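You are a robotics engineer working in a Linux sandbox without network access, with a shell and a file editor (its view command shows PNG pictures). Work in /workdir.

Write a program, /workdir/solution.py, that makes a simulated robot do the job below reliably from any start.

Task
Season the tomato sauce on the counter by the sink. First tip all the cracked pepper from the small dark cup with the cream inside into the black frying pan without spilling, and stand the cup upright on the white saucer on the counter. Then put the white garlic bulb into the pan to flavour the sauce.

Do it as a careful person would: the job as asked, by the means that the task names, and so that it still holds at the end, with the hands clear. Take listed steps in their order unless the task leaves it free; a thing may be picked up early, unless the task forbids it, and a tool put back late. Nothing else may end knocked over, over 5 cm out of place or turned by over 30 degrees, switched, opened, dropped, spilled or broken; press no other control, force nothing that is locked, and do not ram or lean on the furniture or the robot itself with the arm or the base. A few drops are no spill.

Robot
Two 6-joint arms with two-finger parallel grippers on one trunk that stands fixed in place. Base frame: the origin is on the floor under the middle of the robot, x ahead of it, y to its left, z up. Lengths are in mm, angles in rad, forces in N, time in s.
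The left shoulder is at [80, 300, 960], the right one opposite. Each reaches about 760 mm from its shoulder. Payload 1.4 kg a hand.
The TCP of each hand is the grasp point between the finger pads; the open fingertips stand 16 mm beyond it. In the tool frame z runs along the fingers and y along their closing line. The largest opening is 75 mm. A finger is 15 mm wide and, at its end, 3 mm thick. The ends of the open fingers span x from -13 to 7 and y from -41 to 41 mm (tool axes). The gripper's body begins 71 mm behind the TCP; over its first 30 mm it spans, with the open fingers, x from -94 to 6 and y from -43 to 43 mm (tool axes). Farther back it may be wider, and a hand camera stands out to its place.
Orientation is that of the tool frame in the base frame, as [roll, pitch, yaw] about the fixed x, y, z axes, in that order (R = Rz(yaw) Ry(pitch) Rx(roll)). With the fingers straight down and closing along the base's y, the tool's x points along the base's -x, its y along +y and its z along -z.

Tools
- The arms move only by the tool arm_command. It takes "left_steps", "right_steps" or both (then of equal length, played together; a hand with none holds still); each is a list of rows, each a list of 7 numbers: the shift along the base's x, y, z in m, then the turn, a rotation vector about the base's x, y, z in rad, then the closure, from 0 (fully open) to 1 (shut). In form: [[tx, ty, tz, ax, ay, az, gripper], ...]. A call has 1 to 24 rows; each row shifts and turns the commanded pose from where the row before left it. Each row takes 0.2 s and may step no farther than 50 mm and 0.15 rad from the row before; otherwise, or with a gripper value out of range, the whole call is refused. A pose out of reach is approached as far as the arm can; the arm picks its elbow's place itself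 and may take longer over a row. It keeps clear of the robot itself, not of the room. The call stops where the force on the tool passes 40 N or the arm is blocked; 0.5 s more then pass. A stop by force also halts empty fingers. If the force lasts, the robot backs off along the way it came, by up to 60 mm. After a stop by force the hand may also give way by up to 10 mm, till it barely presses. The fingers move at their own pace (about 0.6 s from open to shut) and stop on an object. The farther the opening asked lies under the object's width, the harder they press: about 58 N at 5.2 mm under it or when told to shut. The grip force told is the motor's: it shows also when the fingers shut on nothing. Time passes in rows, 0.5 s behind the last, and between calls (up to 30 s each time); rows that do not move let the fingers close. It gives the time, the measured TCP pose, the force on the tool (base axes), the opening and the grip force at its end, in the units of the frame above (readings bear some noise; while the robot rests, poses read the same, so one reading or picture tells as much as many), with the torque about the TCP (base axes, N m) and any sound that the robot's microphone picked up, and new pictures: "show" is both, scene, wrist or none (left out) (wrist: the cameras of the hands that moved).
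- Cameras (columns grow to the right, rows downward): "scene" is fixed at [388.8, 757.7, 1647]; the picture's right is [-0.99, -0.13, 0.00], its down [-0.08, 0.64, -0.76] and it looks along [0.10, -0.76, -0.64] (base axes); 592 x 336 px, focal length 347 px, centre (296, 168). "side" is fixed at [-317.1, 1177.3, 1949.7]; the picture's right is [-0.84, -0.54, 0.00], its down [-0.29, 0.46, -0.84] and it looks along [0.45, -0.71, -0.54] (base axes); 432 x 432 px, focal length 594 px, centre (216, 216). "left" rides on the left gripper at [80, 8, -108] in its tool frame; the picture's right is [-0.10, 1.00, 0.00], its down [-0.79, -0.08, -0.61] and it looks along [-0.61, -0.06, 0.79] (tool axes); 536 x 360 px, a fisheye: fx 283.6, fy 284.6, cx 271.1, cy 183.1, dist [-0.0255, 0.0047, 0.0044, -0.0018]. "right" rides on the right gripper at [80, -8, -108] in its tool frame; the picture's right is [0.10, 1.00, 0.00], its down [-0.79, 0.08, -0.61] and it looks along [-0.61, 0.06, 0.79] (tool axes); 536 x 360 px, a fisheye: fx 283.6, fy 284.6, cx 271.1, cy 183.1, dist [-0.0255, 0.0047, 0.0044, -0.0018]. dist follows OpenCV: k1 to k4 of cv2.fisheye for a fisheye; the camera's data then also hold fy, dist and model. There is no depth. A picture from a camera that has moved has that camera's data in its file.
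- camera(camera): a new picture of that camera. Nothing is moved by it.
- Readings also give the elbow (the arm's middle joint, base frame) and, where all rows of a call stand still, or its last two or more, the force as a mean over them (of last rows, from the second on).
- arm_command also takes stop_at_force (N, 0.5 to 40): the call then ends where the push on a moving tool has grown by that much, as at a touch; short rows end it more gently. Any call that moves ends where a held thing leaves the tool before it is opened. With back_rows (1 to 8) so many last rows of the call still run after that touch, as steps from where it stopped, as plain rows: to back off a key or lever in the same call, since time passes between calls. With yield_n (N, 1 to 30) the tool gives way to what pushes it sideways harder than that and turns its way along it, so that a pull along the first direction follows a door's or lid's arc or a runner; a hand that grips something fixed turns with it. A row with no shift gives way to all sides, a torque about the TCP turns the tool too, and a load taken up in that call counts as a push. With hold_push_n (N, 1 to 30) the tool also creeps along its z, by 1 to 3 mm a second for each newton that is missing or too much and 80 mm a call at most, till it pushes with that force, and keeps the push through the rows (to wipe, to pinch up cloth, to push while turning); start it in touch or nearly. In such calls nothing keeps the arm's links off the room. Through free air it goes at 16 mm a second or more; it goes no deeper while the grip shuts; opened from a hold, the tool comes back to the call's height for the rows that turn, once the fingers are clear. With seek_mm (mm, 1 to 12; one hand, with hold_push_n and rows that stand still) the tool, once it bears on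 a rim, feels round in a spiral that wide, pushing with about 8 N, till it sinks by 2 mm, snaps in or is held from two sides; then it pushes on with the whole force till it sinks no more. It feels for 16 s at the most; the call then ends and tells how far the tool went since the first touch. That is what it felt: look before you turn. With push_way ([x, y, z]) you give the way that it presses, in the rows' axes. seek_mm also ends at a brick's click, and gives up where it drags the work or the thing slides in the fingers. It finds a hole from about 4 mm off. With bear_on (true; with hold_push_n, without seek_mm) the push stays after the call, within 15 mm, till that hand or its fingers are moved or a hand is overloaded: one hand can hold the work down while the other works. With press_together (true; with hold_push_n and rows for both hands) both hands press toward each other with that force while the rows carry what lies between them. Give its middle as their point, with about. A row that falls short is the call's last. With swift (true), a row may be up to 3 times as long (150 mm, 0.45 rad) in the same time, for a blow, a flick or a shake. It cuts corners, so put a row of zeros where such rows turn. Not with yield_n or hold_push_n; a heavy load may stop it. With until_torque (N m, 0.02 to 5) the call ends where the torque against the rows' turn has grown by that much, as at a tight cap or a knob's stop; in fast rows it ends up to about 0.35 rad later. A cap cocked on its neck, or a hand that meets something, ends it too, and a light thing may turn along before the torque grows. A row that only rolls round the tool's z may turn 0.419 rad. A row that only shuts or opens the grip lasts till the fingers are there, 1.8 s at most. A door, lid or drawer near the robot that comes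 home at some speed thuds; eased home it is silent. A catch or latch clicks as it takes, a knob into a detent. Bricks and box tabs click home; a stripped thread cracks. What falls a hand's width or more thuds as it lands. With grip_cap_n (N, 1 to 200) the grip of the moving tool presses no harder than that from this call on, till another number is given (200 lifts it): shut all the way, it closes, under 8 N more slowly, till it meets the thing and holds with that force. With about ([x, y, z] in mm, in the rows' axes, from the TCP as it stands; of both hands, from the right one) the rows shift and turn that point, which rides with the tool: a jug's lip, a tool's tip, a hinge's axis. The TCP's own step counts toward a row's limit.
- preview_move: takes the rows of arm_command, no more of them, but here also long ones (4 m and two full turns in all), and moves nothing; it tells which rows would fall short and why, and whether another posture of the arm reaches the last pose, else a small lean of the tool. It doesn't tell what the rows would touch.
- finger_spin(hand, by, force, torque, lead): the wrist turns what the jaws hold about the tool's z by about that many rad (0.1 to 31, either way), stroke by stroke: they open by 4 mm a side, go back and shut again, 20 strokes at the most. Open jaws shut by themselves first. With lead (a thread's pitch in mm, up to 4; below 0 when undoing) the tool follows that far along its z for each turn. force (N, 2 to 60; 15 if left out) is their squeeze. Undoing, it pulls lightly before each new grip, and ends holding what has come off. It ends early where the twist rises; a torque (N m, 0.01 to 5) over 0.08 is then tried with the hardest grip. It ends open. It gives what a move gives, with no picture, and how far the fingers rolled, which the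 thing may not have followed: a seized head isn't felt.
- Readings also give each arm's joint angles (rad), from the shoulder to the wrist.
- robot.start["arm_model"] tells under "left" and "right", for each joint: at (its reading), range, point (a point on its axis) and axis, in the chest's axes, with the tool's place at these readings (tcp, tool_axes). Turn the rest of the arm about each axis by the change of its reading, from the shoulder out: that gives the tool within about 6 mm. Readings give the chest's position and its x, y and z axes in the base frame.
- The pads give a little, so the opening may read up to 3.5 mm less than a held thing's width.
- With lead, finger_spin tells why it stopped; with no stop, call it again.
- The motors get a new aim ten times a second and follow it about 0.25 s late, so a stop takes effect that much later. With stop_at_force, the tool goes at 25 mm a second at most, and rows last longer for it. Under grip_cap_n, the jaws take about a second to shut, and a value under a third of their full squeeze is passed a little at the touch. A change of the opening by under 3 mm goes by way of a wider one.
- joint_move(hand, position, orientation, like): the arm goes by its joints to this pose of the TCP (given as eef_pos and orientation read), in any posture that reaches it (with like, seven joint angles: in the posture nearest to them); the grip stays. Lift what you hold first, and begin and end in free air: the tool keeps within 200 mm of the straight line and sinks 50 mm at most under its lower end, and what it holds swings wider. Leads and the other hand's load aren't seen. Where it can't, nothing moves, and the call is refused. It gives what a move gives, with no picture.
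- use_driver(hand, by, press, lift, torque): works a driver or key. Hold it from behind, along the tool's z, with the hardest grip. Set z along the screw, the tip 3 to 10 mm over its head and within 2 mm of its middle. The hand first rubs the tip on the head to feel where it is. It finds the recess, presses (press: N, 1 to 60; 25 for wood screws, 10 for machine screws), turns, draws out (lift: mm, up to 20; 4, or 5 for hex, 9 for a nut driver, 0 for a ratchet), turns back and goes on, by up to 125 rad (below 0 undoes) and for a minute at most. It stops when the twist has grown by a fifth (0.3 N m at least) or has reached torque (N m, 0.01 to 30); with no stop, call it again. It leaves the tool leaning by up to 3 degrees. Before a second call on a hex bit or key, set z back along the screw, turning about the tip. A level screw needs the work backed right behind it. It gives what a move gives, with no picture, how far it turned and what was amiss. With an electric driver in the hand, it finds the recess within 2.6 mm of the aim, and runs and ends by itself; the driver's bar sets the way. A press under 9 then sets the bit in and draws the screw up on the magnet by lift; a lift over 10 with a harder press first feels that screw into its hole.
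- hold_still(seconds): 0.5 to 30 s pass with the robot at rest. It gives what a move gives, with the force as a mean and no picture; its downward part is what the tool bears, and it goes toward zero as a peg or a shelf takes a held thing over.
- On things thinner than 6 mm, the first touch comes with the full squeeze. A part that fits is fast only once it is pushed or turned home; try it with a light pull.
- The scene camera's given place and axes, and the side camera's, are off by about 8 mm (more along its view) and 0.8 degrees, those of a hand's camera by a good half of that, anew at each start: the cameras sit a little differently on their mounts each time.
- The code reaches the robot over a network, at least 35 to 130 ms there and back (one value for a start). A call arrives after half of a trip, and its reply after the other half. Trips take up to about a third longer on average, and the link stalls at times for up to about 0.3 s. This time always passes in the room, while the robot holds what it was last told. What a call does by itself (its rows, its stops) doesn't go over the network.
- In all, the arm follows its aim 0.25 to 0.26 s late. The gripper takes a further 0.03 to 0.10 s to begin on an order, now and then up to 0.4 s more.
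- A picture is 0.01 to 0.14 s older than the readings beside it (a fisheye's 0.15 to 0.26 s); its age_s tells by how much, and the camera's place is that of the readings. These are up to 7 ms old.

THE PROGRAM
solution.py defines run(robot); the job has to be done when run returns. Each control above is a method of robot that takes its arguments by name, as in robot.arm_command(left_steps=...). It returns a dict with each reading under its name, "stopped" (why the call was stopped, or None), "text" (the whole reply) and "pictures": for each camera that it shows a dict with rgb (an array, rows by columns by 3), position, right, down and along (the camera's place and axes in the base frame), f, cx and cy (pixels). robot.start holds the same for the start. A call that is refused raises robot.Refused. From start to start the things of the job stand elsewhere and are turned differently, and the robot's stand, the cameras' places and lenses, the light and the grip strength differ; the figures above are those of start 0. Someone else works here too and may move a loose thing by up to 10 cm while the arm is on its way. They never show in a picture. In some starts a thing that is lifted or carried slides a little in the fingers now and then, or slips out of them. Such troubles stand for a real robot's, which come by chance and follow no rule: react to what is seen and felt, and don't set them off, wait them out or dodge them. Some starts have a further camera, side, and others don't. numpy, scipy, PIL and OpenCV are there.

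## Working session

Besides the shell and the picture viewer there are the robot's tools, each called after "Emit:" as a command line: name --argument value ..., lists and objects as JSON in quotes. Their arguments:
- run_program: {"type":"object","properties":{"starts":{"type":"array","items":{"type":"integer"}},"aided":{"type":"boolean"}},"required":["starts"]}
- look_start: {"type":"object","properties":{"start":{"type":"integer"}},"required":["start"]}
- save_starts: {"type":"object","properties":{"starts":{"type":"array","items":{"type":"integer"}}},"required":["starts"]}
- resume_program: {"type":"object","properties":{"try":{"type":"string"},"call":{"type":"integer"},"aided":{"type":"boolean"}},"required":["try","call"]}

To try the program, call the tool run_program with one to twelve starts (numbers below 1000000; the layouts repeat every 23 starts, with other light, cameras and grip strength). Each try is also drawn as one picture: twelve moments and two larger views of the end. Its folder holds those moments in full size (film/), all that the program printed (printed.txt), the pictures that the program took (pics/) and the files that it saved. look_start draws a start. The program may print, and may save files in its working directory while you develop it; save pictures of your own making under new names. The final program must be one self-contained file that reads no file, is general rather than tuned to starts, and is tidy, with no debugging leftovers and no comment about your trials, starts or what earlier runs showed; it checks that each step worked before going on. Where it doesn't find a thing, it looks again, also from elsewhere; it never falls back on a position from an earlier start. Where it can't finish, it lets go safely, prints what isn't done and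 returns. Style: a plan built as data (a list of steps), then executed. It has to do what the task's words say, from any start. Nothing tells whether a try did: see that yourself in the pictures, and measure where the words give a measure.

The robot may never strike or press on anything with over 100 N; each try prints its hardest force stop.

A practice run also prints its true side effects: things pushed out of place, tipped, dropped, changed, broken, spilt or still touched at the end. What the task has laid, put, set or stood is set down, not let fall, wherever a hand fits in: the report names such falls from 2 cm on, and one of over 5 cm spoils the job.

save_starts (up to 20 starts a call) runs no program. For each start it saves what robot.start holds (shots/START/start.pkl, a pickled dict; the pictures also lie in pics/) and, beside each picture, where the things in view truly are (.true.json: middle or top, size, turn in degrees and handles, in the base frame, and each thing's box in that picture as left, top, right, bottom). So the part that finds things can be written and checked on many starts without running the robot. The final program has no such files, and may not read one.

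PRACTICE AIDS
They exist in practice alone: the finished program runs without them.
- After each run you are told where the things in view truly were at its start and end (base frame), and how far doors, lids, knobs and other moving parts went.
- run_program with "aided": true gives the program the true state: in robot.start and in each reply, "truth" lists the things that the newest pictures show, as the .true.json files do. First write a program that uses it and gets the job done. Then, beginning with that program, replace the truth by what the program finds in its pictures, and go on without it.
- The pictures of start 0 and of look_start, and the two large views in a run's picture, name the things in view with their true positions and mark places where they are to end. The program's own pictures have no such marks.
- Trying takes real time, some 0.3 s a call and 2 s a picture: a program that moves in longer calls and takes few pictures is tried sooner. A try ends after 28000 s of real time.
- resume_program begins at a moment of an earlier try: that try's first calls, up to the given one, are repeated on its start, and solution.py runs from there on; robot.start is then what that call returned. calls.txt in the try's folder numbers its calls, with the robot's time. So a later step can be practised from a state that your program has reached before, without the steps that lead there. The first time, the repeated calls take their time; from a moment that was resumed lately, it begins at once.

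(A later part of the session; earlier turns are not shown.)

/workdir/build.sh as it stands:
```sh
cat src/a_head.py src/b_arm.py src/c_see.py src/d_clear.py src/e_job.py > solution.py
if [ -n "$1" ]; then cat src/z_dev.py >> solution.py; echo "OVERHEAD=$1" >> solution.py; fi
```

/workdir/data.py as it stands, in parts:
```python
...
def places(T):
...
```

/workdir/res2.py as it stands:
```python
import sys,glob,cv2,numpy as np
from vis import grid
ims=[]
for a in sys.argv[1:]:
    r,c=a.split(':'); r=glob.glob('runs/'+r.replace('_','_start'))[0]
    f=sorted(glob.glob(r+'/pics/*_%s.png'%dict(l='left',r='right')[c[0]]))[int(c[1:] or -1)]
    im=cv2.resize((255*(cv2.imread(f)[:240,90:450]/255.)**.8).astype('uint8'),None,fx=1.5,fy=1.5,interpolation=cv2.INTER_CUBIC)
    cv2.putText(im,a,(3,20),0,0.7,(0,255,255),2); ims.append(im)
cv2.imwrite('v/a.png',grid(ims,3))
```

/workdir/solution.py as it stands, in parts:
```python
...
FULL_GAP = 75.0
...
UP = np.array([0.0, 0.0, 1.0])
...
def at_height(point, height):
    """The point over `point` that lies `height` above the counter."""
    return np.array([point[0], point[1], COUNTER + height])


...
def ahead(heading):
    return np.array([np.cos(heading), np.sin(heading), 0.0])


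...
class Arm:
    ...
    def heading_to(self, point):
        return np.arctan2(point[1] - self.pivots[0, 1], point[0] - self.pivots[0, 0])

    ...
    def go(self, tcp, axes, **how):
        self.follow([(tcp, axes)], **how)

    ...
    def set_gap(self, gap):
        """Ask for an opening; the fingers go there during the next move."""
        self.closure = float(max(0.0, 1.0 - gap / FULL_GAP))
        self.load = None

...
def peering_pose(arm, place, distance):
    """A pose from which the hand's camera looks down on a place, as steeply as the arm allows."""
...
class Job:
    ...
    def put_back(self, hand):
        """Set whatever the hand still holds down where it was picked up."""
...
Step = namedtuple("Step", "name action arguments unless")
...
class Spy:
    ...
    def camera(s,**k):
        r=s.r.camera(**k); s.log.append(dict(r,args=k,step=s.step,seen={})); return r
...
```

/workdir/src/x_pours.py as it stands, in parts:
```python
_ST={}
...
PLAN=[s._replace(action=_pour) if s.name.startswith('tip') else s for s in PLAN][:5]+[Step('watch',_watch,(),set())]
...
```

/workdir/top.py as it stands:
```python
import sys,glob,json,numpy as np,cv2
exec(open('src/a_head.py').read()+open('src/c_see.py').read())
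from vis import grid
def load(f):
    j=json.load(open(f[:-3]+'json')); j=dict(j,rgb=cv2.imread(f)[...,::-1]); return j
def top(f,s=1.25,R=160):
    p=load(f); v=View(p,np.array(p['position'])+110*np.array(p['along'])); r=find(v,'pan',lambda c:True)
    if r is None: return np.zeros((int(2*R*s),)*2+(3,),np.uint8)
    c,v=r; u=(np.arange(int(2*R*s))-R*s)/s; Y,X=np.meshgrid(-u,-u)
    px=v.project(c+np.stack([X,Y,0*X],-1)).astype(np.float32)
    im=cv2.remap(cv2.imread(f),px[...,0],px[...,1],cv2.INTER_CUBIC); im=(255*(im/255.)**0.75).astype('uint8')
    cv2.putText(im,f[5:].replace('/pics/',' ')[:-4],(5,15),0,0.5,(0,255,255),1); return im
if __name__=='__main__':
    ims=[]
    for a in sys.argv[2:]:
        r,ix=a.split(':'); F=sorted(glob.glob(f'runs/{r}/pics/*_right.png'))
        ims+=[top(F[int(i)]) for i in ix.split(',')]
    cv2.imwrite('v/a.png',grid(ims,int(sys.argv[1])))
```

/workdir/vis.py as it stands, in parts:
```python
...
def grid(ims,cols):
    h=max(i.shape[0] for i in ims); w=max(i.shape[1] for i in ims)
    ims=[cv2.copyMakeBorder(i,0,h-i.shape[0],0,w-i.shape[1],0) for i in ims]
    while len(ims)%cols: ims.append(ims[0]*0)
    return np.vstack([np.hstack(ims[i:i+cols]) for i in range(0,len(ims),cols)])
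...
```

Emit:
run_program --starts '[146,125]' --aided true

```text
start 146: the program ran to its end; ended at 101 s after 41 calls; force stops 0; side effects: none; picture: runs/029_start146/film.png
truly, at the start (base frame, mm): pepper cup middle [594.0, 190.0, 895.0], turned 127.0 degrees; frying pan middle [590.0, -162.0, 928.0], turned -35.0 degrees; saucer middle [410.0, 178.0, 882.0], turned -90.0 degrees; garlic bulb middle [470.0, -302.0, 896.0], turned -90.0 degrees; dishwasher start button middle [312.0, -280.0, 751.0], slid to -0.0 (shut 0.0, open 2.0)
truly, at the end (base frame, mm): pepper cup middle [603.0, 191.0, 895.0], turned 147.0 degrees; frying pan middle [590.0, -162.0, 928.0], turned -35.0 degrees; saucer middle [410.0, 178.0, 882.0], turned -90.0 degrees; garlic bulb middle [470.0, -302.0, 896.0], turned -90.0 degrees; dishwasher program dial middle [303.0, 0.0, 757.0], turned to 0.0 degrees (shut 0.0, open 240.0); sponge middle [650.0, 330.0, 886.0]; lower oven mode dial middle [284.0, -579.0, 989.0], turned to 0.0 degrees (shut 0.0, open 270.0)
truly, parts that move: dishwasher start button slides from 0 (shut) to 2 (open) mm: -0 at the start, -0 to -0 on the way, -0 at the end; dishwasher power button slides from 0 (shut) to 2 (open) mm: -0 at the start, -0 to -0 on the way, -0 at the end; dishwasher program dial turns from 0 (shut) to 240 (open) degrees: 0 at the start, 0 to 0 on the way, 0 at the end; dish soap pump slides from 0 (shut) to 13 (open) mm: -0 at the start, -0 to -0 on the way, -0 at the end; lower oven mode dial turns from 0 (shut) to 270 (open) degrees: 0 at the start, 0 to 0 on the way, 0 at the end
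{'off': (25, -35, 0)}

start 125: the program ran to its end; ended at 102 s after 40 calls; force stops 0; side effects: none; picture: runs/029_start125/film.png
truly, at the start (base frame, mm): pepper cup middle [538.0, 214.0, 895.0], turned -87.0 degrees; frying pan middle [554.0, -170.0, 928.0], turned -35.0 degrees; saucer middle [374.0, 170.0, 882.0], turned -90.0 degrees; garlic bulb middle [434.0, -310.0, 896.0], turned -90.0 degrees; sponge middle [650.0, 280.0, 886.0]; dishwasher program dial middle [303.0, -50.0, 757.0], turned to 0.0 degrees (shut 0.0, open 240.0)
truly, at the end (base frame, mm): pepper cup middle [541.0, 217.0, 895.0], turned -87.0 degrees; frying pan middle [554.0, -170.0, 928.0], turned -35.0 degrees; saucer middle [374.0, 170.0, 882.0], turned -90.0 degrees; garlic bulb middle [434.0, -310.0, 896.0], turned -90.0 degrees; dishwasher program dial middle [303.0, -50.0, 757.0], turned to 0.0 degrees (shut 0.0, open 240.0); sponge middle [650.0, 280.0, 886.0]
truly, parts that move: dishwasher program dial turns from 0 (shut) to 240 (open) degrees: 0 at the start, 0 to 0 on the way, 0 at the end; dish soap pump slides from 0 (shut) to 13 (open) mm: -0 at the start, -0 to -0 on the way, -0 at the end; dishwasher start button slides from 0 (shut) to 2 (open) mm: -0 at the start, -0 to -0 on the way, -0 at the end; dishwasher power button slides from 0 (shut) to 2 (open) mm: -0 at the start, -0 to -0 on the way, -0 at the end
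{'off': (25, -35, 0)}
```

```bash
cd /workdir && cat > res3.py <<'EOF'
import sys,glob,cv2,numpy as np
from vis import grid
ims=[]
for a in sys.argv[2:]:
    r,c=a.split(':'); r=glob.glob('runs/'+r.replace('_','_start'))[0]
    f=sorted(glob.glob(r+'/pics/*_%s.png'%dict(l='left',r='right')[c[0]]))[int(c[1:] or -1)]
    im=cv2.resize((255*(cv2.imread(f)[:250]/255.)**.65).astype('uint8'),None,fx=1.5,fy=1.5,interpolation=cv2.INTER_CUBIC)
    cv2.putText(im,a,(3,20),0,0.7,(0,255,255),2); ims.append(im)
cv2.imwrite('v/a.png',grid(ims,int(sys.argv[1])))
EOF
python res3.py 2 029_146:r-3 029_146:l-3 029_146:r-2 029_146:l-2 029_146:r 029_146:l
```

```text
(no output)
```

View /workdir/v/a.png

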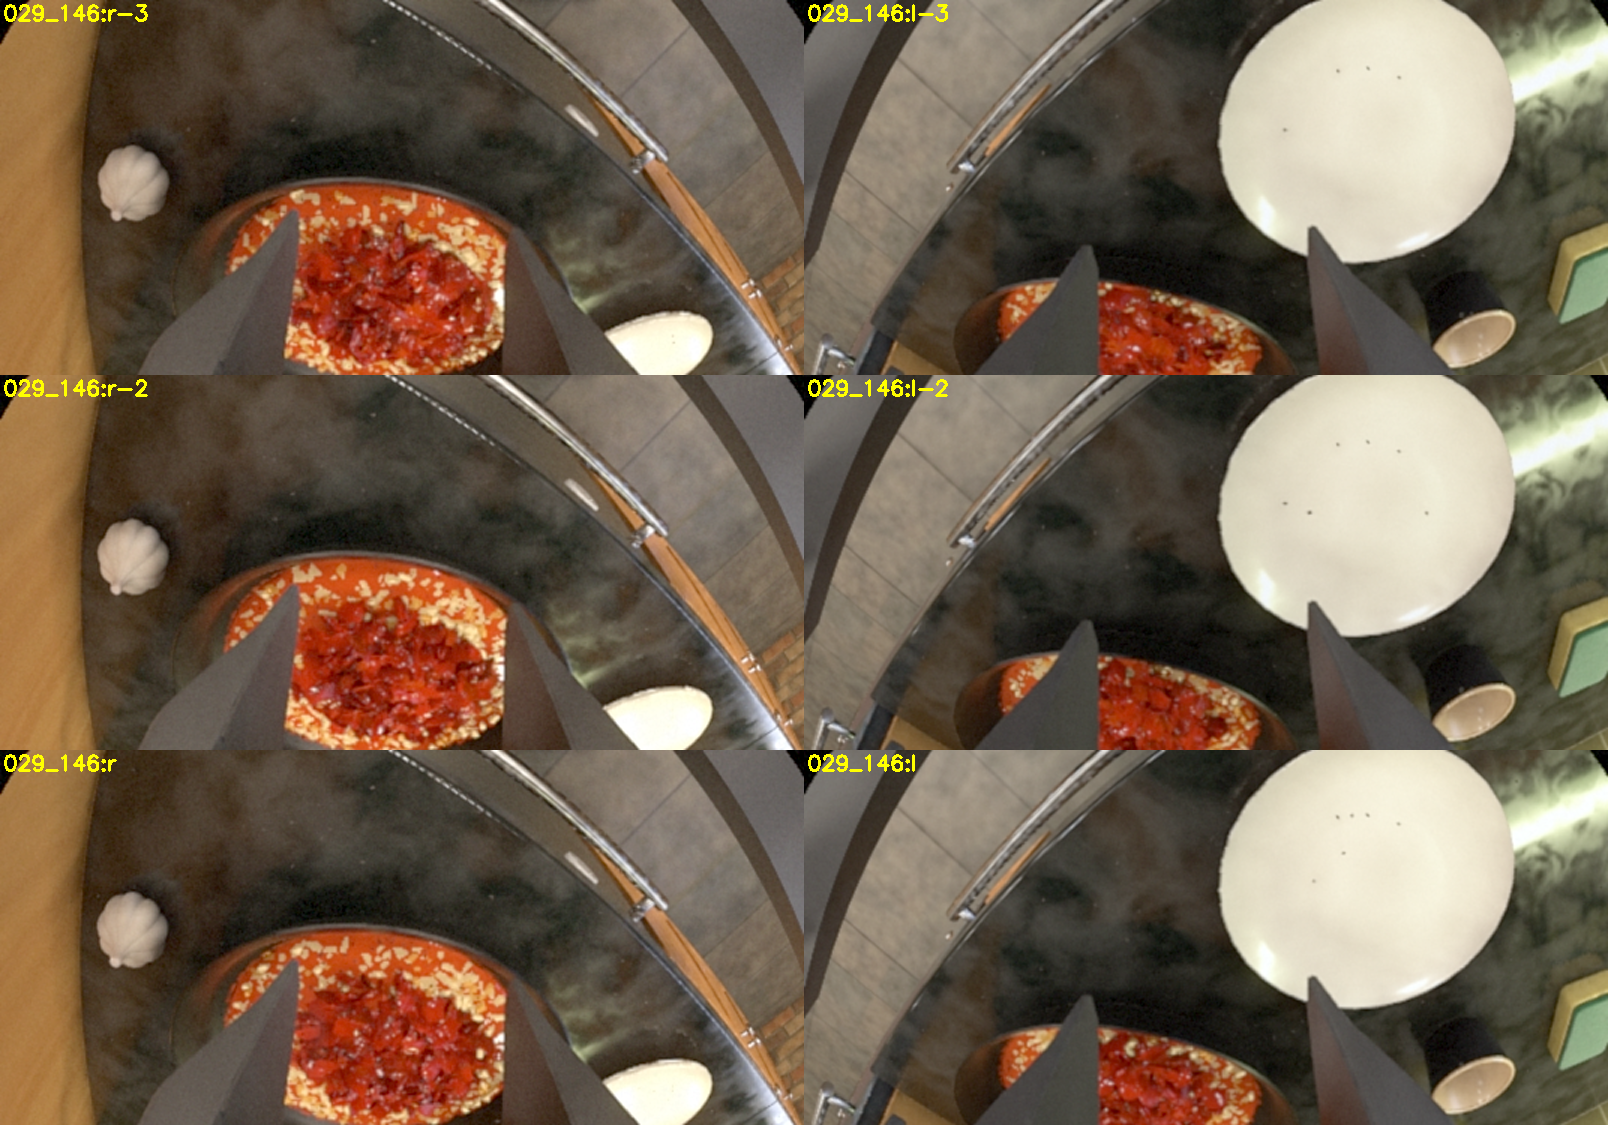

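```bash
cd /workdir && cat > res4.py <<'EOF'
import sys,glob,cv2,numpy as np
from vis import grid
ims=[]
for a in sys.argv[2:]:
    r,c=a.split(':'); r=glob.glob('runs/'+r.replace('_','_start'))[0]
    f=sorted(glob.glob(r+'/pics/*_%s.png'%dict(l='left',r='right')[c[0]]))[int(c[1:] or -1)]
    g=cv2.GaussianBlur(cv2.imread(f).astype(np.float32).mean(2),(0,0),.8); bg=cv2.GaussianBlur(cv2.medianBlur(g.astype(np.uint8),7).astype(np.float32),(0,0),1)
    im=np.clip(50+.6*bg+900*(g-bg)/(bg+40),0,255).astype(np.uint8)[:210]
    im=cv2.resize(np.dstack([im]*3),None,fx=1.5,fy=1.5,interpolation=cv2.INTER_CUBIC)
    cv2.putText(im,a,(3,20),0,0.7,(0,255,255),2); ims.append(im)
cv2.imwrite('v/a.png',grid(ims,int(sys.argv[1])))
EOF
python res4.py 2 029_146:r-3 029_146:l-3 029_146:r 029_146:l 029_125:r-3 029_125:l-3 029_125:r 029_125:l
```

```text
(no output)
```

View /workdir/v/a.png

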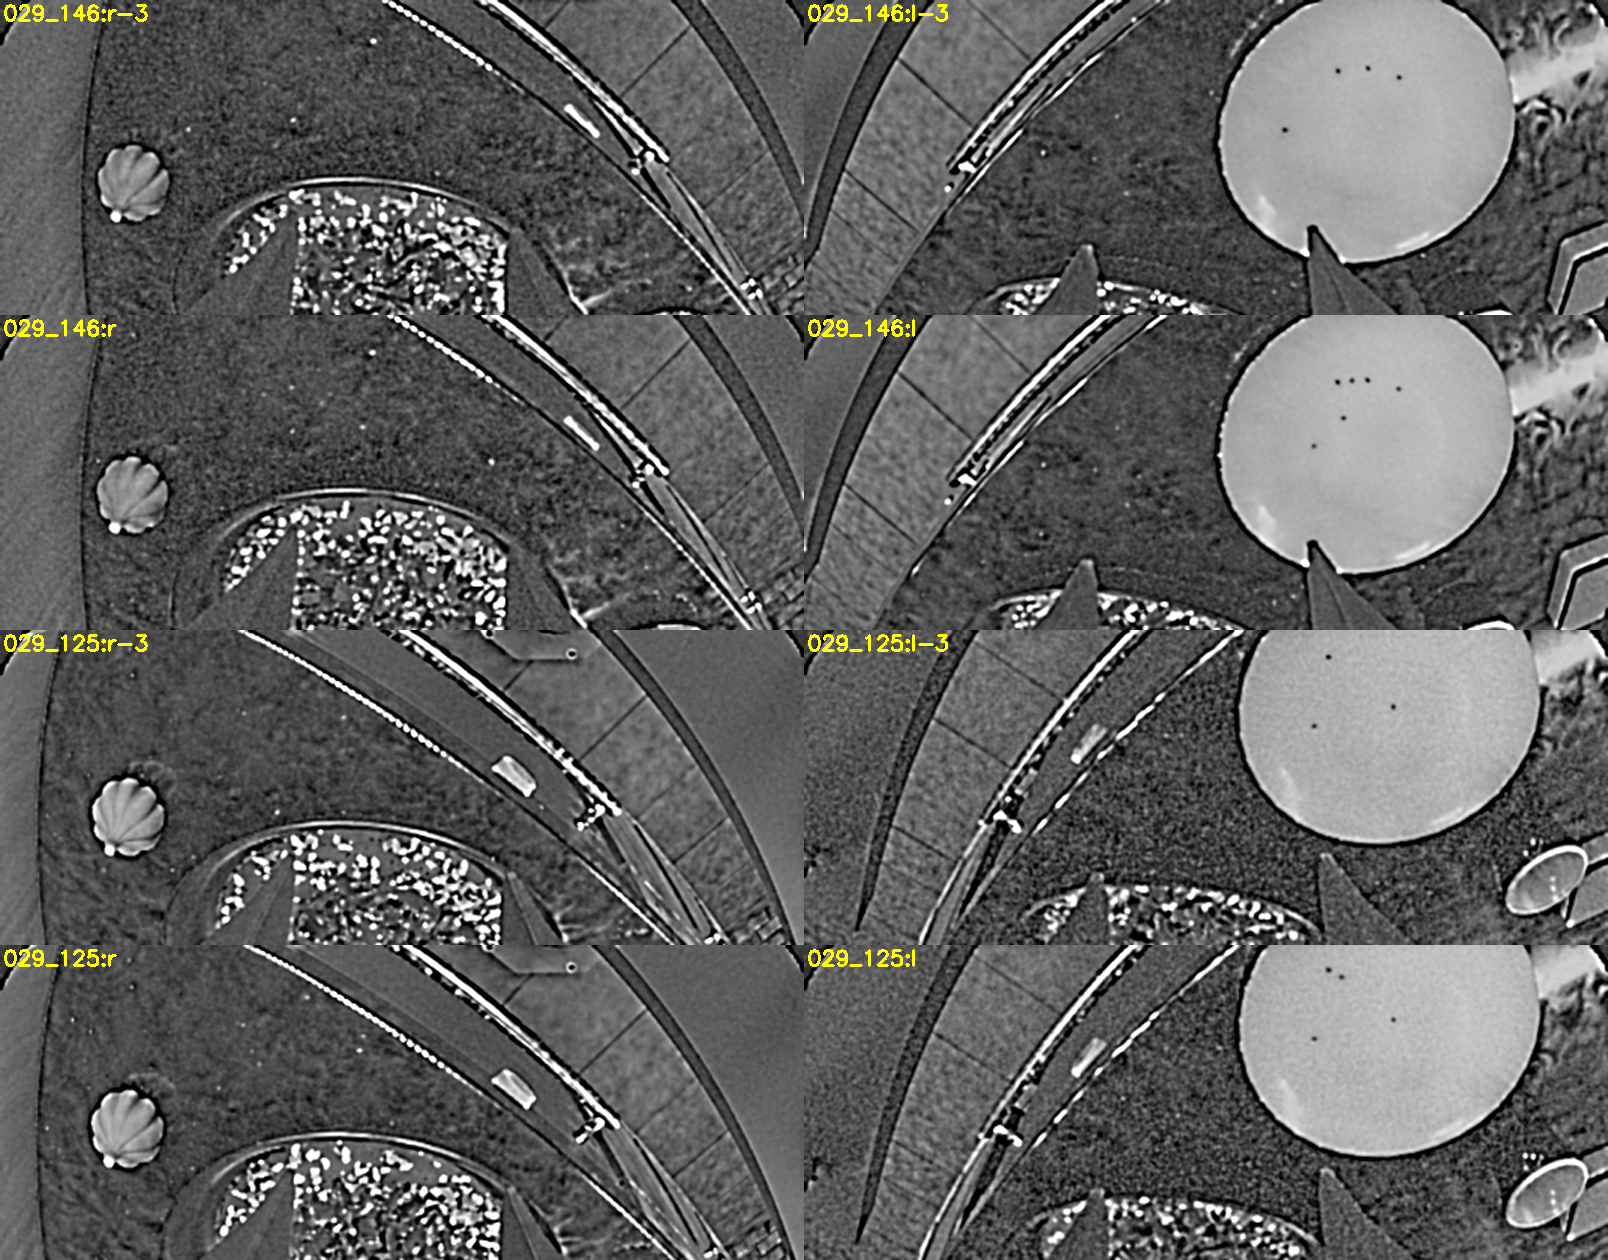

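```bash
cd /workdir && cat > src/x_survey.py <<'EOF'

def _watch(self):
    s=self.places["saucer"]; pan=self.places["pan"]
    self.put_back('left'); self.left.set_gap(FULL_GAP)
    if _ST['v'].get('to')=='saucer':
        for d in (60,25):
            self.left.go(*peering_pose(self.left, s+15*ahead(self.left.heading_to(s))+15*UP, d),rest=2); self.robot.camera(camera='left')
        return
    self.left.go(*peering_pose(self.left, at_height(pan+[-130,200,0],0), 130.0))
    self.right.go(*peering_pose(self.right, at_height(pan+[-150,-60,0],0), 130.0), rest=2)
    for t in _ST['v']['waits']:
        for k in range(t): self.robot.r.hold_still(seconds=30)
        self.robot.camera(camera='right'); self.robot.camera(camera='left')
PLAN[-1]=Step('watch',_watch,(),set())
EOF
sh build.sh 0; cat src/x_pours.py src/x_survey.py >> solution.py; echo '_VAR={8:dict(off=(25,-35,0),waits=(0,2,3,4)),14:dict(to="saucer",off=(25,-35,30),sweep=(0,-90,0),pace=.015)}' >> solution.py
```

```text
(no output)
```

Emit:
run_program --starts '[146,129]' --aided true

```text
start 146: the program ran to its end; ended at 371 s after 96 calls; force stops 0; side effects: something was spilt; picture: runs/030_start146/film.png
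truly, at the start (base frame, mm): pepper cup middle [594.0, 190.0, 895.0], turned 127.0 degrees; frying pan middle [590.0, -162.0, 928.0], turned -35.0 degrees; saucer middle [410.0, 178.0, 882.0], turned -90.0 degrees; garlic bulb middle [470.0, -302.0, 896.0], turned -90.0 degrees; dishwasher start button middle [312.0, -280.0, 751.0], slid to -0.0 (shut 0.0, open 2.0)
truly, at the end (base frame, mm): pepper cup middle [630.0, 178.0, 895.0], turned 171.0 degrees; frying pan middle [590.0, -162.0, 928.0], turned -35.0 degrees; saucer middle [410.0, 178.0, 882.0], turned -90.0 degrees; garlic bulb middle [470.0, -302.0, 896.0], turned -90.0 degrees; lower oven mode dial middle [284.0, -579.0, 989.0], turned to 0.0 degrees (shut 0.0, open 270.0); sponge middle [650.0, 330.0, 886.0]; dishwasher program dial middle [303.0, 0.0, 757.0], turned to 0.0 degrees (shut 0.0, open 240.0)
truly, parts that move: dishwasher start button slides from 0 (shut) to 2 (open) mm: -0 at the start, -0 to -0 on the way, -0 at the end; dishwasher power button slides from 0 (shut) to 2 (open) mm: -0 at the start, -0 to -0 on the way, -0 at the end; dishwasher program dial turns from 0 (shut) to 240 (open) degrees: 0 at the start, 0 to 0 on the way, 0 at the end; dish soap pump slides from 0 (shut) to 13 (open) mm: -0 at the start, -0 to -0 on the way, -0 at the end; lower oven mode dial turns from 0 (shut) to 270 (open) degrees: 0 at the start, 0 to 0 on the way, 0 at the end
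{'off': (25, -35, 0), 'waits': (0, 2, 3, 4)}
Could not watch: the controller broke the call off; the robot may have moved.
Could not watch: the controller broke the call off; the robot may have moved.
Could not watch: the controller broke the call off; the robot may have moved.

start 129: the program ran to its end; ended at 71 s after 37 calls; force stops 0; side effects: none; picture: runs/030_start129/film.png
truly, at the start (base frame, mm): pepper cup middle [592.0, 295.0, 895.0], turned 6.0 degrees; frying pan middle [596.0, -70.0, 928.0], turned -35.0 degrees; saucer middle [416.0, 270.0, 882.0], turned -90.0 degrees; garlic bulb middle [476.0, -210.0, 896.0], turned -90.0 degrees; dishwasher start button middle [362.0, -230.0, 751.0], slid to -0.0 (shut 0.0, open 2.0); dishwasher power button middle [362.0, 110.0, 751.0], slid to -0.0 (shut 0.0, open 2.0); dishwasher program dial middle [353.0, 50.0, 757.0], turned to 0.0 degrees (shut 0.0, open 240.0); lower oven mode dial middle [334.0, -529.0, 989.0], turned to 0.0 degrees (shut 0.0, open 270.0); sponge middle [700.0, 380.0, 886.0]
truly, at the end (base frame, mm): pepper cup middle [598.0, 299.0, 895.0], turned 9.0 degrees; frying pan middle [596.0, -70.0, 928.0], turned -35.0 degrees; saucer middle [416.0, 270.0, 882.0], turned -90.0 degrees; garlic bulb middle [476.0, -210.0, 896.0], turned -90.0 degrees; dishwasher power button middle [362.0, 110.0, 751.0], slid to -0.0 (shut 0.0, open 2.0); sponge middle [700.0, 380.0, 886.0]; dishwasher program dial middle [353.0, 50.0, 757.0], turned to 0.0 degrees (shut 0.0, open 240.0); lower oven mode dial middle [334.0, -529.0, 989.0], turned to 0.0 degrees (shut 0.0, open 270.0); dishwasher start button middle [362.0, -230.0, 751.0], slid to -0.0 (shut 0.0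, open 2.0); dish soap bottle middle [856.0, 230.0, 941.0], turned -90.0 degrees; dish soap pump middle [846.0, 230.0, 1045.0], slid to -0.0 (shut 0.0, open 13.0)
truly, parts that move: dishwasher start button slides from 0 (shut) to 2 (open) mm: -0 at the start, -0 to -0 on the way, -0 at the end; dishwasher power button slides from 0 (shut) to 2 (open) mm: -0 at the start, -0 to -0 on the way, -0 at the end; dishwasher program dial turns from 0 (shut) to 240 (open) degrees: 0 at the start, 0 to 0 on the way, 0 at the end; lower oven mode dial turns from 0 (shut) to 270 (open) degrees: 0 at the start, 0 to 0 on the way, 0 at the end; dish soap pump slides from 0 (shut) to 13 (open) mm: -0 at the start, -0 to -0 on the way, -0 at the end
{'to': 'saucer', 'off': (25, -35, 30), 'sweep': (0, -90, 0), 'pace': 0.015}
```

```bash
cd /workdir; python res4.py 2 030_146:r-3 030_146:l-3 030_146:r 030_146:l; python - <<'EOF'
import cv2,glob,numpy as np
a=cv2.imread('v/a.png'); F=sorted(glob.glob('runs/030_start129/pics/*_left.png'))
b=np.hstack([cv2.resize(cv2.imread(f)[:220,134:402],None,fx=3,fy=3,interpolation=cv2.INTER_CUBIC) for f in F[-2:]])
cv2.imwrite('v/a.png',np.vstack([a,b]))
EOF
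```

```text
(no output)
```

View /workdir/v/a.png

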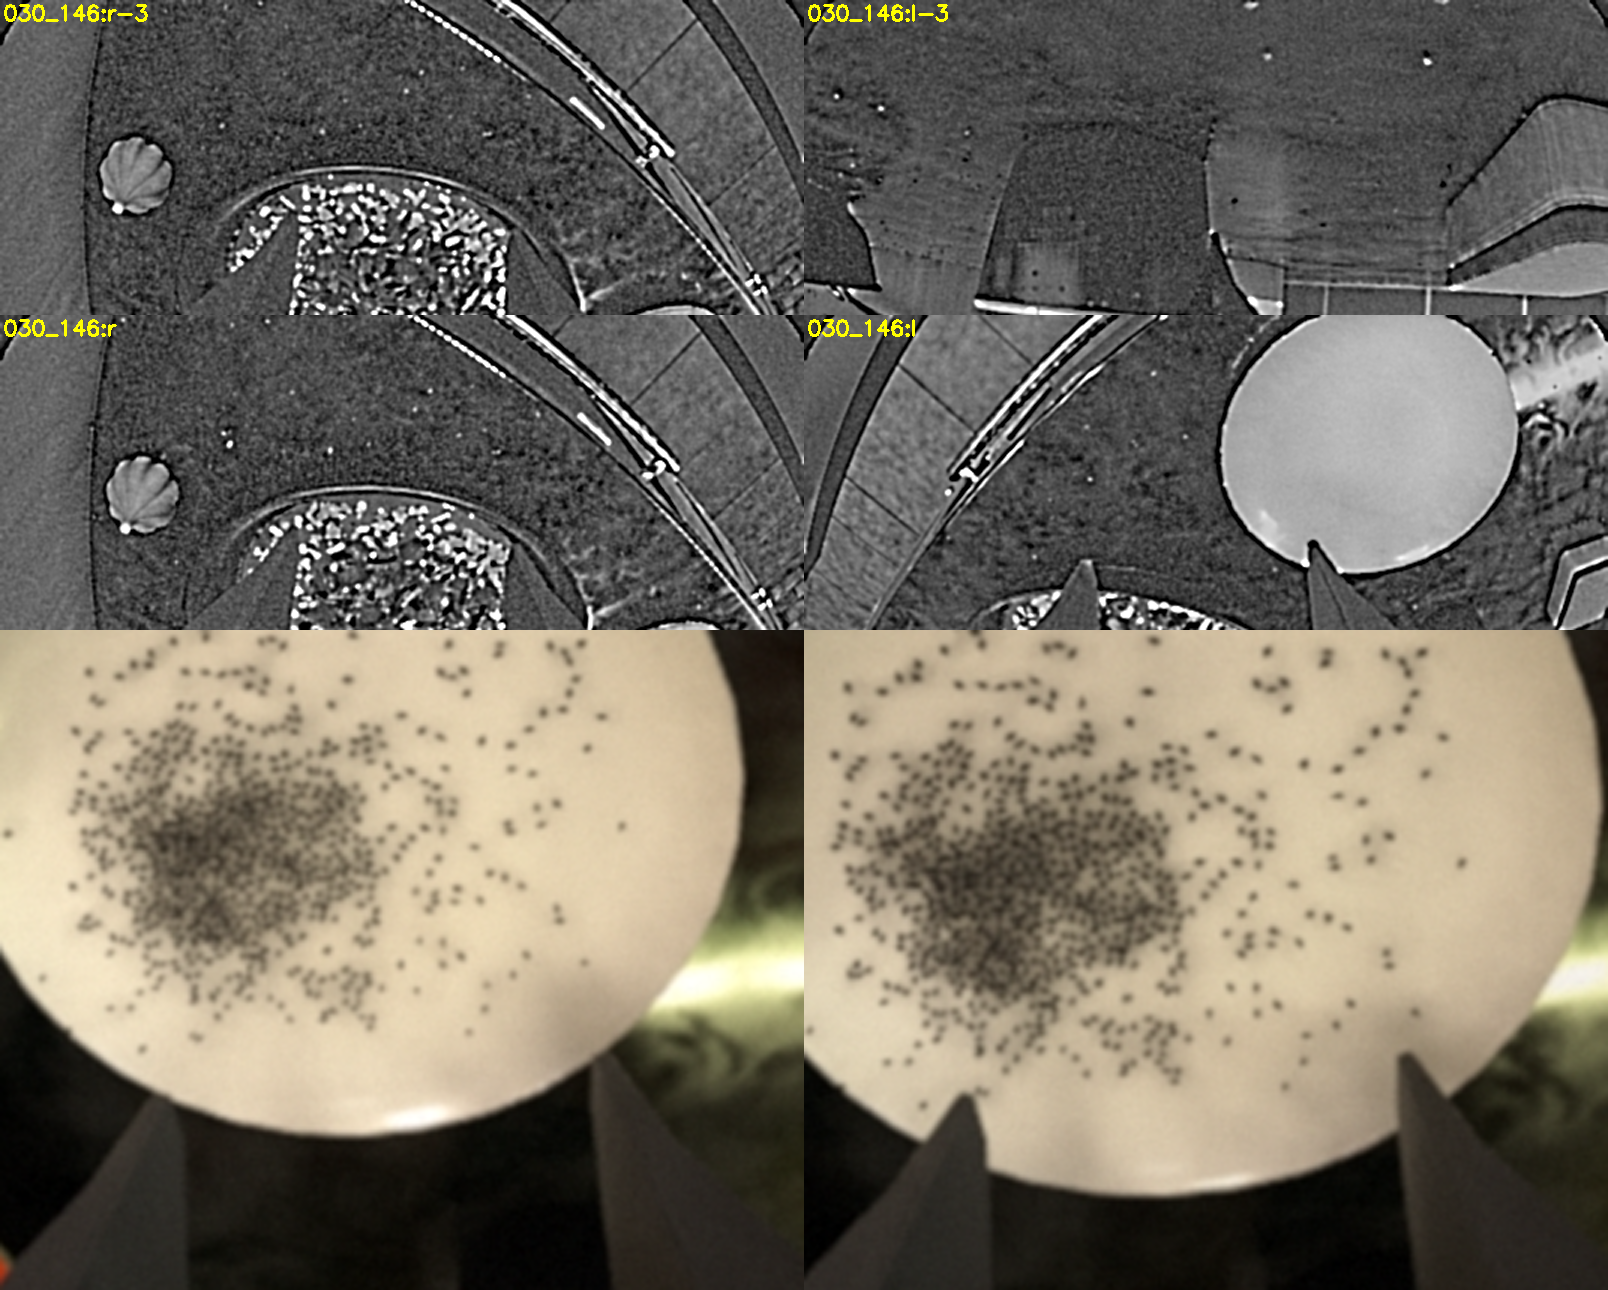

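```bash
cd /workdir && cat runs/030_start146/calls.txt | sed -n '30,60p' | tr '\n' ';'; ls -l --time-style=full-iso runs/030_start146/pics/*.png | awk '{print $7,$9}' | cut -c1-8,38- | tr '\n' ' '; python - <<'EOF'
from top import *
ims=[]
for s in (138,139,140,143,146,147,137,141,142,144,145,148):
    r=f'runs/022_start{s}'; F=sorted(glob.glob(r+'/pics/*_right.png'))
    im=top(F[3],s=1.0,R=132).copy(); ims.append(im)
cv2.imwrite('v/a.png',grid(ims,6))
EOF
```

```text
30 58.7 s camera;31 58.8 s camera;32 89.3 s hold_still;33 119.9 s hold_still;34 119.9 s camera;35 120.0 s camera;36 148.3 s arm_command;37 148.3 s camera;38 152.3 s arm_command;39 152.4 s camera;40 155.6 s arm_command;41 155.6 s camera;42 160.8 s arm_command;43 161.6 s arm_command;44 163.3 s arm_command;45 163.4 s camera;46 165.8 s arm_command;47 166.6 s arm_command;48 166.6 s camera;49 168.3 s arm_command;50 169.6 s arm_command;51 170.4 s arm_command;52 171.2 s arm_command;53 171.9 s arm_command;54 172.7 s arm_command;55 174.4 s arm_command;56 175.8 s arm_command;57 178.4 s arm_command;58 180.3 s arm_command;59 180.4 s camera;60 180.4 s camera;00:00:00pics/000_left.png 00:00:00pics/000_right.png 00:00:00pics/000_scene.png 00:00:00pics/000_side.png 00:00:00pics/002_left.png 00:00:00pics/005_right.png 00:00:00pics/007_left.png 00:00:00pics/012_left.png 00:00:00pics/016_left.png 00:00:00pics/024_right.png 00:00:00pics/038_right.png 00:00:00pics/039_left.png 00:00:00pics/044_right.png 00:00:00pics/045_left.png 00:00:00pics/049_left.png 00:00:00pics/051_right.png 00:00:00pics/054_left.png 00:00:00pics/058_left.png 00:00:00pics/062_left.png 00:00:00pics/074_right.png 00:00:00pics/075_left.png 00:00:00pics/080_right.png 00:00:00pics/081_left.png 00:00:00pics/087_left.png 00:00:00pics/089_right.png 00:00:00pics/091_left.png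 00:00:00pics/097_left.png 00:00:00pics/100_left.png 00:00:00pics/112_right.png 00:00:00pics/113_left.png 
```

View /workdir/v/a.png

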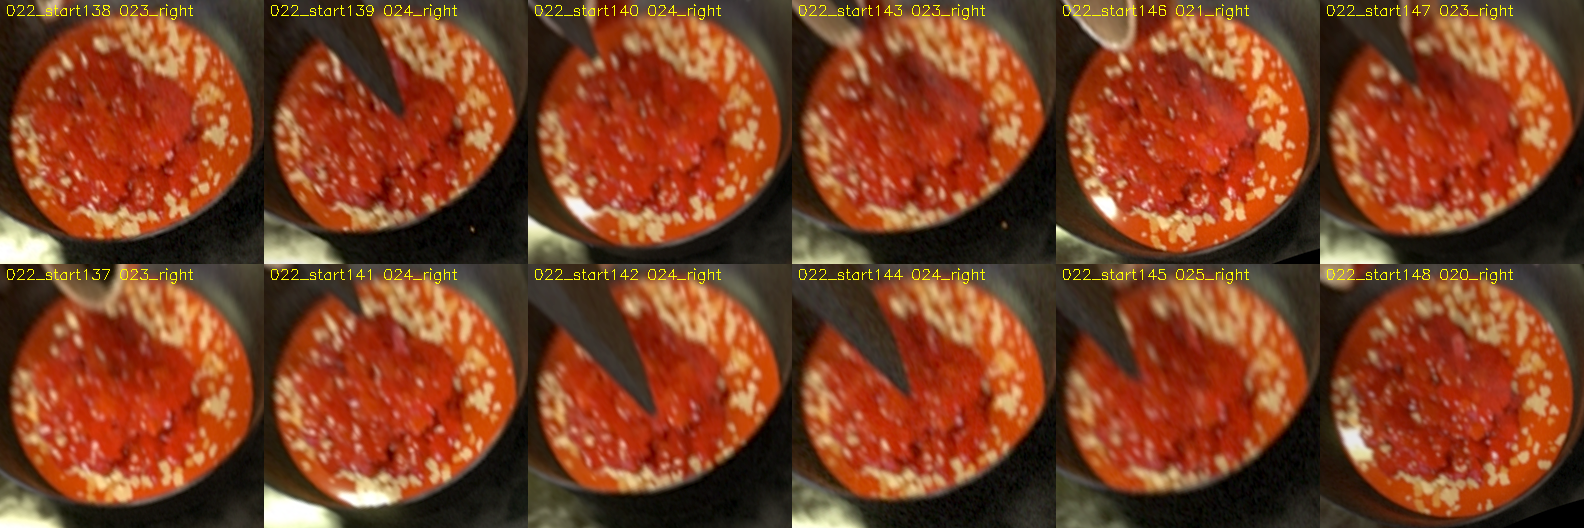

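```bash
cd /workdir && python - <<'EOF'
import pickle,glob,cv2,numpy as np,json
L=pickle.load(open('runs/028_start146/log.pkl','rb'))
print([t for t in L[-2]['truth'] if 'pan' in t['name']])
print(L[0].keys())
for r in sorted(glob.glob('runs/02[78]_*')):
    F=sorted(glob.glob(r+'/pics/*_right.png'))[-2:]
    a,b=[cv2.GaussianBlur(cv2.imread(f,0).astype(np.float32),(0,0),1) for f in F]
    out=[]
    for (y0,y1,x0,x1) in ((140,230,60,170),(0,150,0,60),(200,340,300,420)):
        W=np.eye(2,3,dtype=np.float32)
        try: cv2.findTransformECC(a[y0:y1,x0:x1],b[y0:y1,x0:x1],W,cv2.MOTION_TRANSLATION,(3,100,1e-7),None,1)
        except: pass
        out.append(W[:,2].round(2))
    print(r[5:],*out,'sauce change',np.abs(a/a.mean()-b/b.mean())[40:140,180:360].mean().round(3))
EOF
python res4.py 2 030_146:l5 030_146:l6 030_146:l11
```

```text
[{'name': 'frying pan', 'centre': [590.0, -162.0, 928.0], 'size': [552.0, 307.0, 115.0], 'yaw': -35.0, 'tilt': 0, 'foot_top_z': [870.0, 985.0], 'handles': [[719.0, -253.0, 966.0]]}]
dict_keys(['stopped', 'text', 'time_s', 'left_eef_pos', 'left_orientation', 'left_ft_force', 'left_torque', 'left_finger_gap', 'left_grip_force', 'left_joint angles', 'left_elbow', 'right_eef_pos', 'right_orientation', 'right_ft_force', 'right_torque', 'right_finger_gap', 'right_grip_force', 'right_joint angles', 'right_elbow', 'chest position', 'chest axes', 'truth', 'pictures', 'arm_model'])
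027_start125 [-0.08 -0.11] [ 0.03 -0.05] [-0.04 -0.02] sauce change 0.025
027_start129 [-0.05 -0.05] [ 0.04 -0.05] [ 0.01 -0.02] sauce change 0.03
027_start134 [-0.08 -0.08] [-0.05 -0.04] [-0.03 -0.01] sauce change 0.129
027_start140 [-0.07 -0.1 ] [-0.09 -0.07] [-0.05  0.  ] sauce change 0.116
027_start146 [ 0.   -0.09] [-0.02 -0.05] [-0.03 -0.03] sauce change 0.028
028_start125 [-0.14 -0.04] [-0.02 -0.06] [-0.02 -0.03] sauce change 0.12
028_start134 [-0.08 -0.1 ] [-0.01 -0.08] [-0.02  0.02] sauce change 0.123
028_start140 [-0.14 -0.09] [-0.05 -0.05] [-0.08 -0.01] sauce change 0.108
028_start141 [-0.05 -0.03] [-0.01 -0.01] [0.01 0.  ] sauce change 0.029
028_start146 [-0.08 -0.11] [-0.08 -0.05] [0.01 0.01] sauce change 0.097
```

```bash
cd /workdir && python - <<'EOF'
import pickle,glob,numpy as np
for r in ('024_start120','026_start120','024_start146','024_start125'):
    L=pickle.load(open(f'runs/{r}/log.pkl','rb')); print(r)
    for l in L[1:]:
        if l.get('step') in('_pour',) and 'left_steps' in l['args'] or (l.get('step')=='pick_cup' and 'camera' in l['args']):
            c=[(t['centre'],t['tilt']) for t in l.get('truth',[]) if 'cup' in t['name']]
            print('  ',l.get('time_s'),l.get('left_eef_pos'),l.get('left_orientation'),l.get('left_ft_force'),l.get('left_finger_gap'),c if 'camera' in l['args'] else '')
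        if l.get('step')=='_pour' and 'camera' in l['args']: print('   cup',[(t['centre'],t['tilt']) for t in l['truth'] if 'cup' in t['name'] or 'pan' in t['name']])
EOF
python res2.py 024_120:r2 024_120:r3 024_146:r3 024_125:r3 026_146:r3 026_125:r3
```

```text
024_start120
   None None None None None [([660.0, 184.0, 895.0], 0)]
   None None None None None [([661.0, 185.0, 895.0], 0)]
   None None None None None [([631.0, 190.0, 993.0], 1)]
   None None None None None [([591.0, -149.0, 1016.0], 113)]
   None None None None None [([513.0, 196.0, 982.0], 18)]
   None None None None None [([513.0, 196.0, 982.0], 18)]
   None None None None None [([513.0, 196.0, 982.0], 18)]
026_start120
   None None None None None [([660.0, 184.0, 895.0], 0)]
   None None None None None [([660.0, 184.0, 895.0], 0)]
   None None None None None [([629.0, 190.0, 998.0], 1)]
   None None None None None [([591.0, -31.0, 1036.0], 115)]
   None None None None None [([486.0, 202.0, 1009.0], 19)]
   None None None None None [([486.0, 202.0, 1009.0], 19)]
   None None None None None [([486.0, 202.0, 1009.0], 19)]
024_start146
   None None None None None [([594.0, 190.0, 895.0], 0)]
   None None None None None [([600.0, 188.0, 898.0], 5)]
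   None None None None None [([567.0, 192.0, 1017.0], 3)]
   None None None None None [([477.0, -187.0, 1044.0], 114)]
   None None None None None [([428.0, 132.0, 991.0], 15)]
   None None None None None [([428.0, 132.0, 991.0], 15)]
   None None None None None [([428.0, 132.0, 991.0], 15)]
024_start125
   None None None None None [([538.0, 214.0, 895.0], 0)]
   None None None None None [([539.0, 217.0, 896.0], 2)]
   None None None None None [([503.0, 221.0, 1023.0], 1)]
   None None None None None [([428.0, -198.0, 1063.0], 125)]
   None None None None None [([398.0, 124.0, 993.0], 29)]
   None None None None None [([398.0, 124.0, 993.0], 29)]
   None None None None None [([398.0, 124.0, 993.0], 29)]
```

View /workdir/v/a.png

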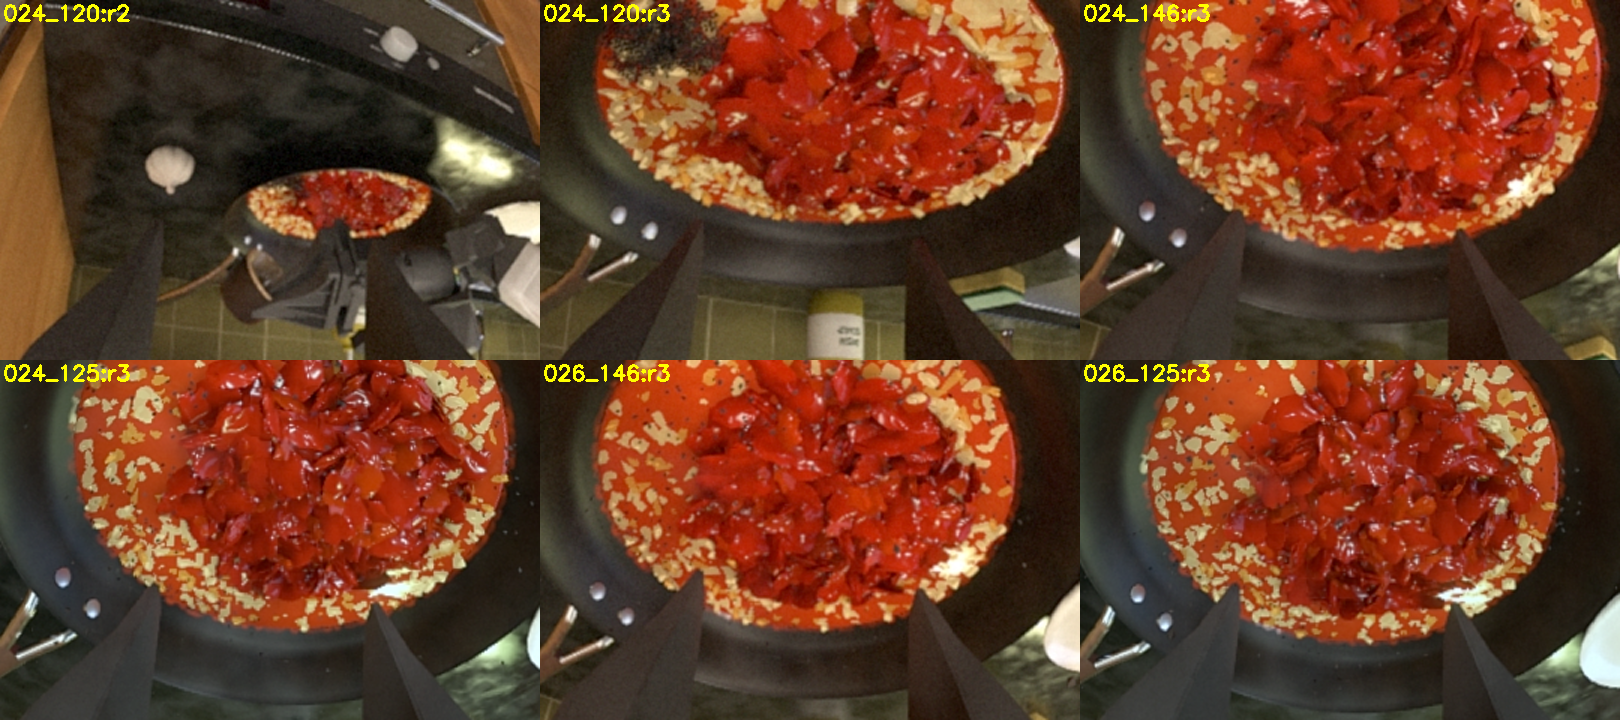

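```bash
cd /workdir && cat > pourlog.py <<'EOF'
import pickle,glob,sys,cv2,numpy as np
for r in sorted(glob.glob('runs/'+sys.argv[1]+'_*')):
    L=pickle.load(open(f'{r}/log.pkl','rb'))
    F=sorted(glob.glob(r+'/pics/*_right.png'))[-2:]
    a,b=[cv2.GaussianBlur(cv2.imread(f,0).astype(np.float32),(0,0),1) for f in F]
    ch=np.abs(a/a.mean()-b/b.mean())[40:140,180:360].mean()
    for i,l in enumerate(L[1:],1):
        c=[(t['centre'],t['tilt']) for t in l.get('truth',[]) if 'cup' in t['name']]
        if 'camera' in l['args'] and l['args']['camera']=='right' and c and c[0][1]>90:
            pan=[t['centre'] for t in l['truth'] if 'pan' in t['name']][0]
            M=[m for m in L[:i] if 'left_ft_force' in m][-3:]
            print(r[5:],'CHURN' if ch>.06 else 'calm ','%.2f'%ch,(np.array(c[0][0])-pan*np.array([1,1,0])).astype(int),c[0][1],'read z',M[-1]['left_eef_pos'][2],[np.round(m['left_ft_force']).astype(int).tolist() for m in M]); break
EOF
python pourlog.py '02[4568]'
```

```text
024_start120 calm  0.04 [ -99  -43 1016] 113 read z 1056.9 [[6, -4, -3], [4, -3, -1], [3, -3, -3]]
024_start125 CHURN 0.12 [-126  -28 1063] 125 read z 1064.0 [[4, -3, -1], [2, -3, -2], [2, -2, -1]]
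024_start129 CHURN 0.13 [-110   78 1054] 117 read z 1079.2 [[2, 0, 0], [2, -1, -6], [0, 0, -4]]
024_start134 CHURN 0.14 [ -81  -18 1026] 117 read z 1067.9 [[1, 0, -1], [-7, 8, 1], [-4, 3, 0]]
024_start140 CHURN 0.12 [-117   84 1052] 116 read z 1077.1 [[4, -3, -3], [0, 0, 0], [0, 1, 0]]
024_start146 CHURN 0.10 [-113  -25 1044] 114 read z 1070.9 [[6, -4, -3], [0, -1, -1], [1, -1, -1]]
025_start125 CHURN 0.12 [-127   56 1068] 125 read z 1067.3 [[-4, 4, -4], [3, -3, -1], [0, -1, -1]]
025_start129 CHURN 0.13 [-106   50 1040] 117 read z 1067.6 [[-4, 2, -2], [4, -3, -2], [2, -1, 0]]
025_start134 CHURN 0.12 [ -83   35 1030] 115 read z 1071.0 [[-3, 2, -2], [5, -5, -1], [-1, 0, 0]]
025_start140 CHURN 0.10 [-116   56 1053] 117 read z 1078.8 [[-6, 4, -5], [8, -5, -1], [-1, 0, 0]]
025_start141 CHURN 0.07 [-116   79 1053] 118 read z 1068.0 [[1, -1, -1], [3, -2, -1], [2, -1, -1]]
025_start146 CHURN 0.11 [-111   65 1049] 116 read z 1072.2 [[-5, 3, -3], [4, -4, -1], [0, -1, 0]]
026_start120 CHURN 0.14 [ -99   75 1036] 115 read z 1074.1 [[9, -6, -1], [5, -2, -1], [-1, 0, 1]]
026_start125 CHURN 0.12 [-124  -47 1061] 125 read z 1062.0 [[6, -6, -2], [2, -4, -2], [2, -2, -2]]
026_start129 CHURN 0.13 [-106   80 1015] 117 read z 1042.0 [[1, -1, -4], [0, 1, 1], [3, -1, -4]]
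026_start134 CHURN 0.12 [-107  -46 1012] 115 read z 1056.6 [[3, -4, -2], [2, -3, -1], [3, -4, -2]]
026_start140 CHURN 0.11 [-115   91 1030] 118 read z 1054.9 [[5, -2, 0], [0, 0, 1], [0, 0, 1]]
026_start141 calm  0.03 [-114   80 1097] 118 read z 1113.0 [[4, -2, -1], [3, -2, -2], [3, -1, -2]]
026_start146 CHURN 0.11 [-116  -56 1041] 114 read z 1069.3 [[5, -4, -1], [1, 0, -2], [1, -2, -3]]
028_start125 CHURN 0.12 [-127   56 1103] 126 read z 1103.0 [[4, -4, -2], [2, -1, 0], [3, -2, -2]]
028_start134 CHURN 0.12 [ -81   36 1100] 116 read z 1142.7 [[5, -4, -1], [4, -3, -1], [3, -3, -2]]
028_start140 CHURN 0.11 [-114   52 1118] 114 read z 1146.1 [[6, -5, 0], [4, -4, -2], [4, -2, -2]]
028_start141 calm  0.03 [-119   44 1025] 116 read z 1042.1 [[3, -1, 0], [2, -1, 0], [1, -1, -2]]
028_start146 CHURN 0.10 [-114   56 1082] 116 read z 1106.1 [[3, -3, 0], [2, -2, -1], [1, -1, -1]]
```

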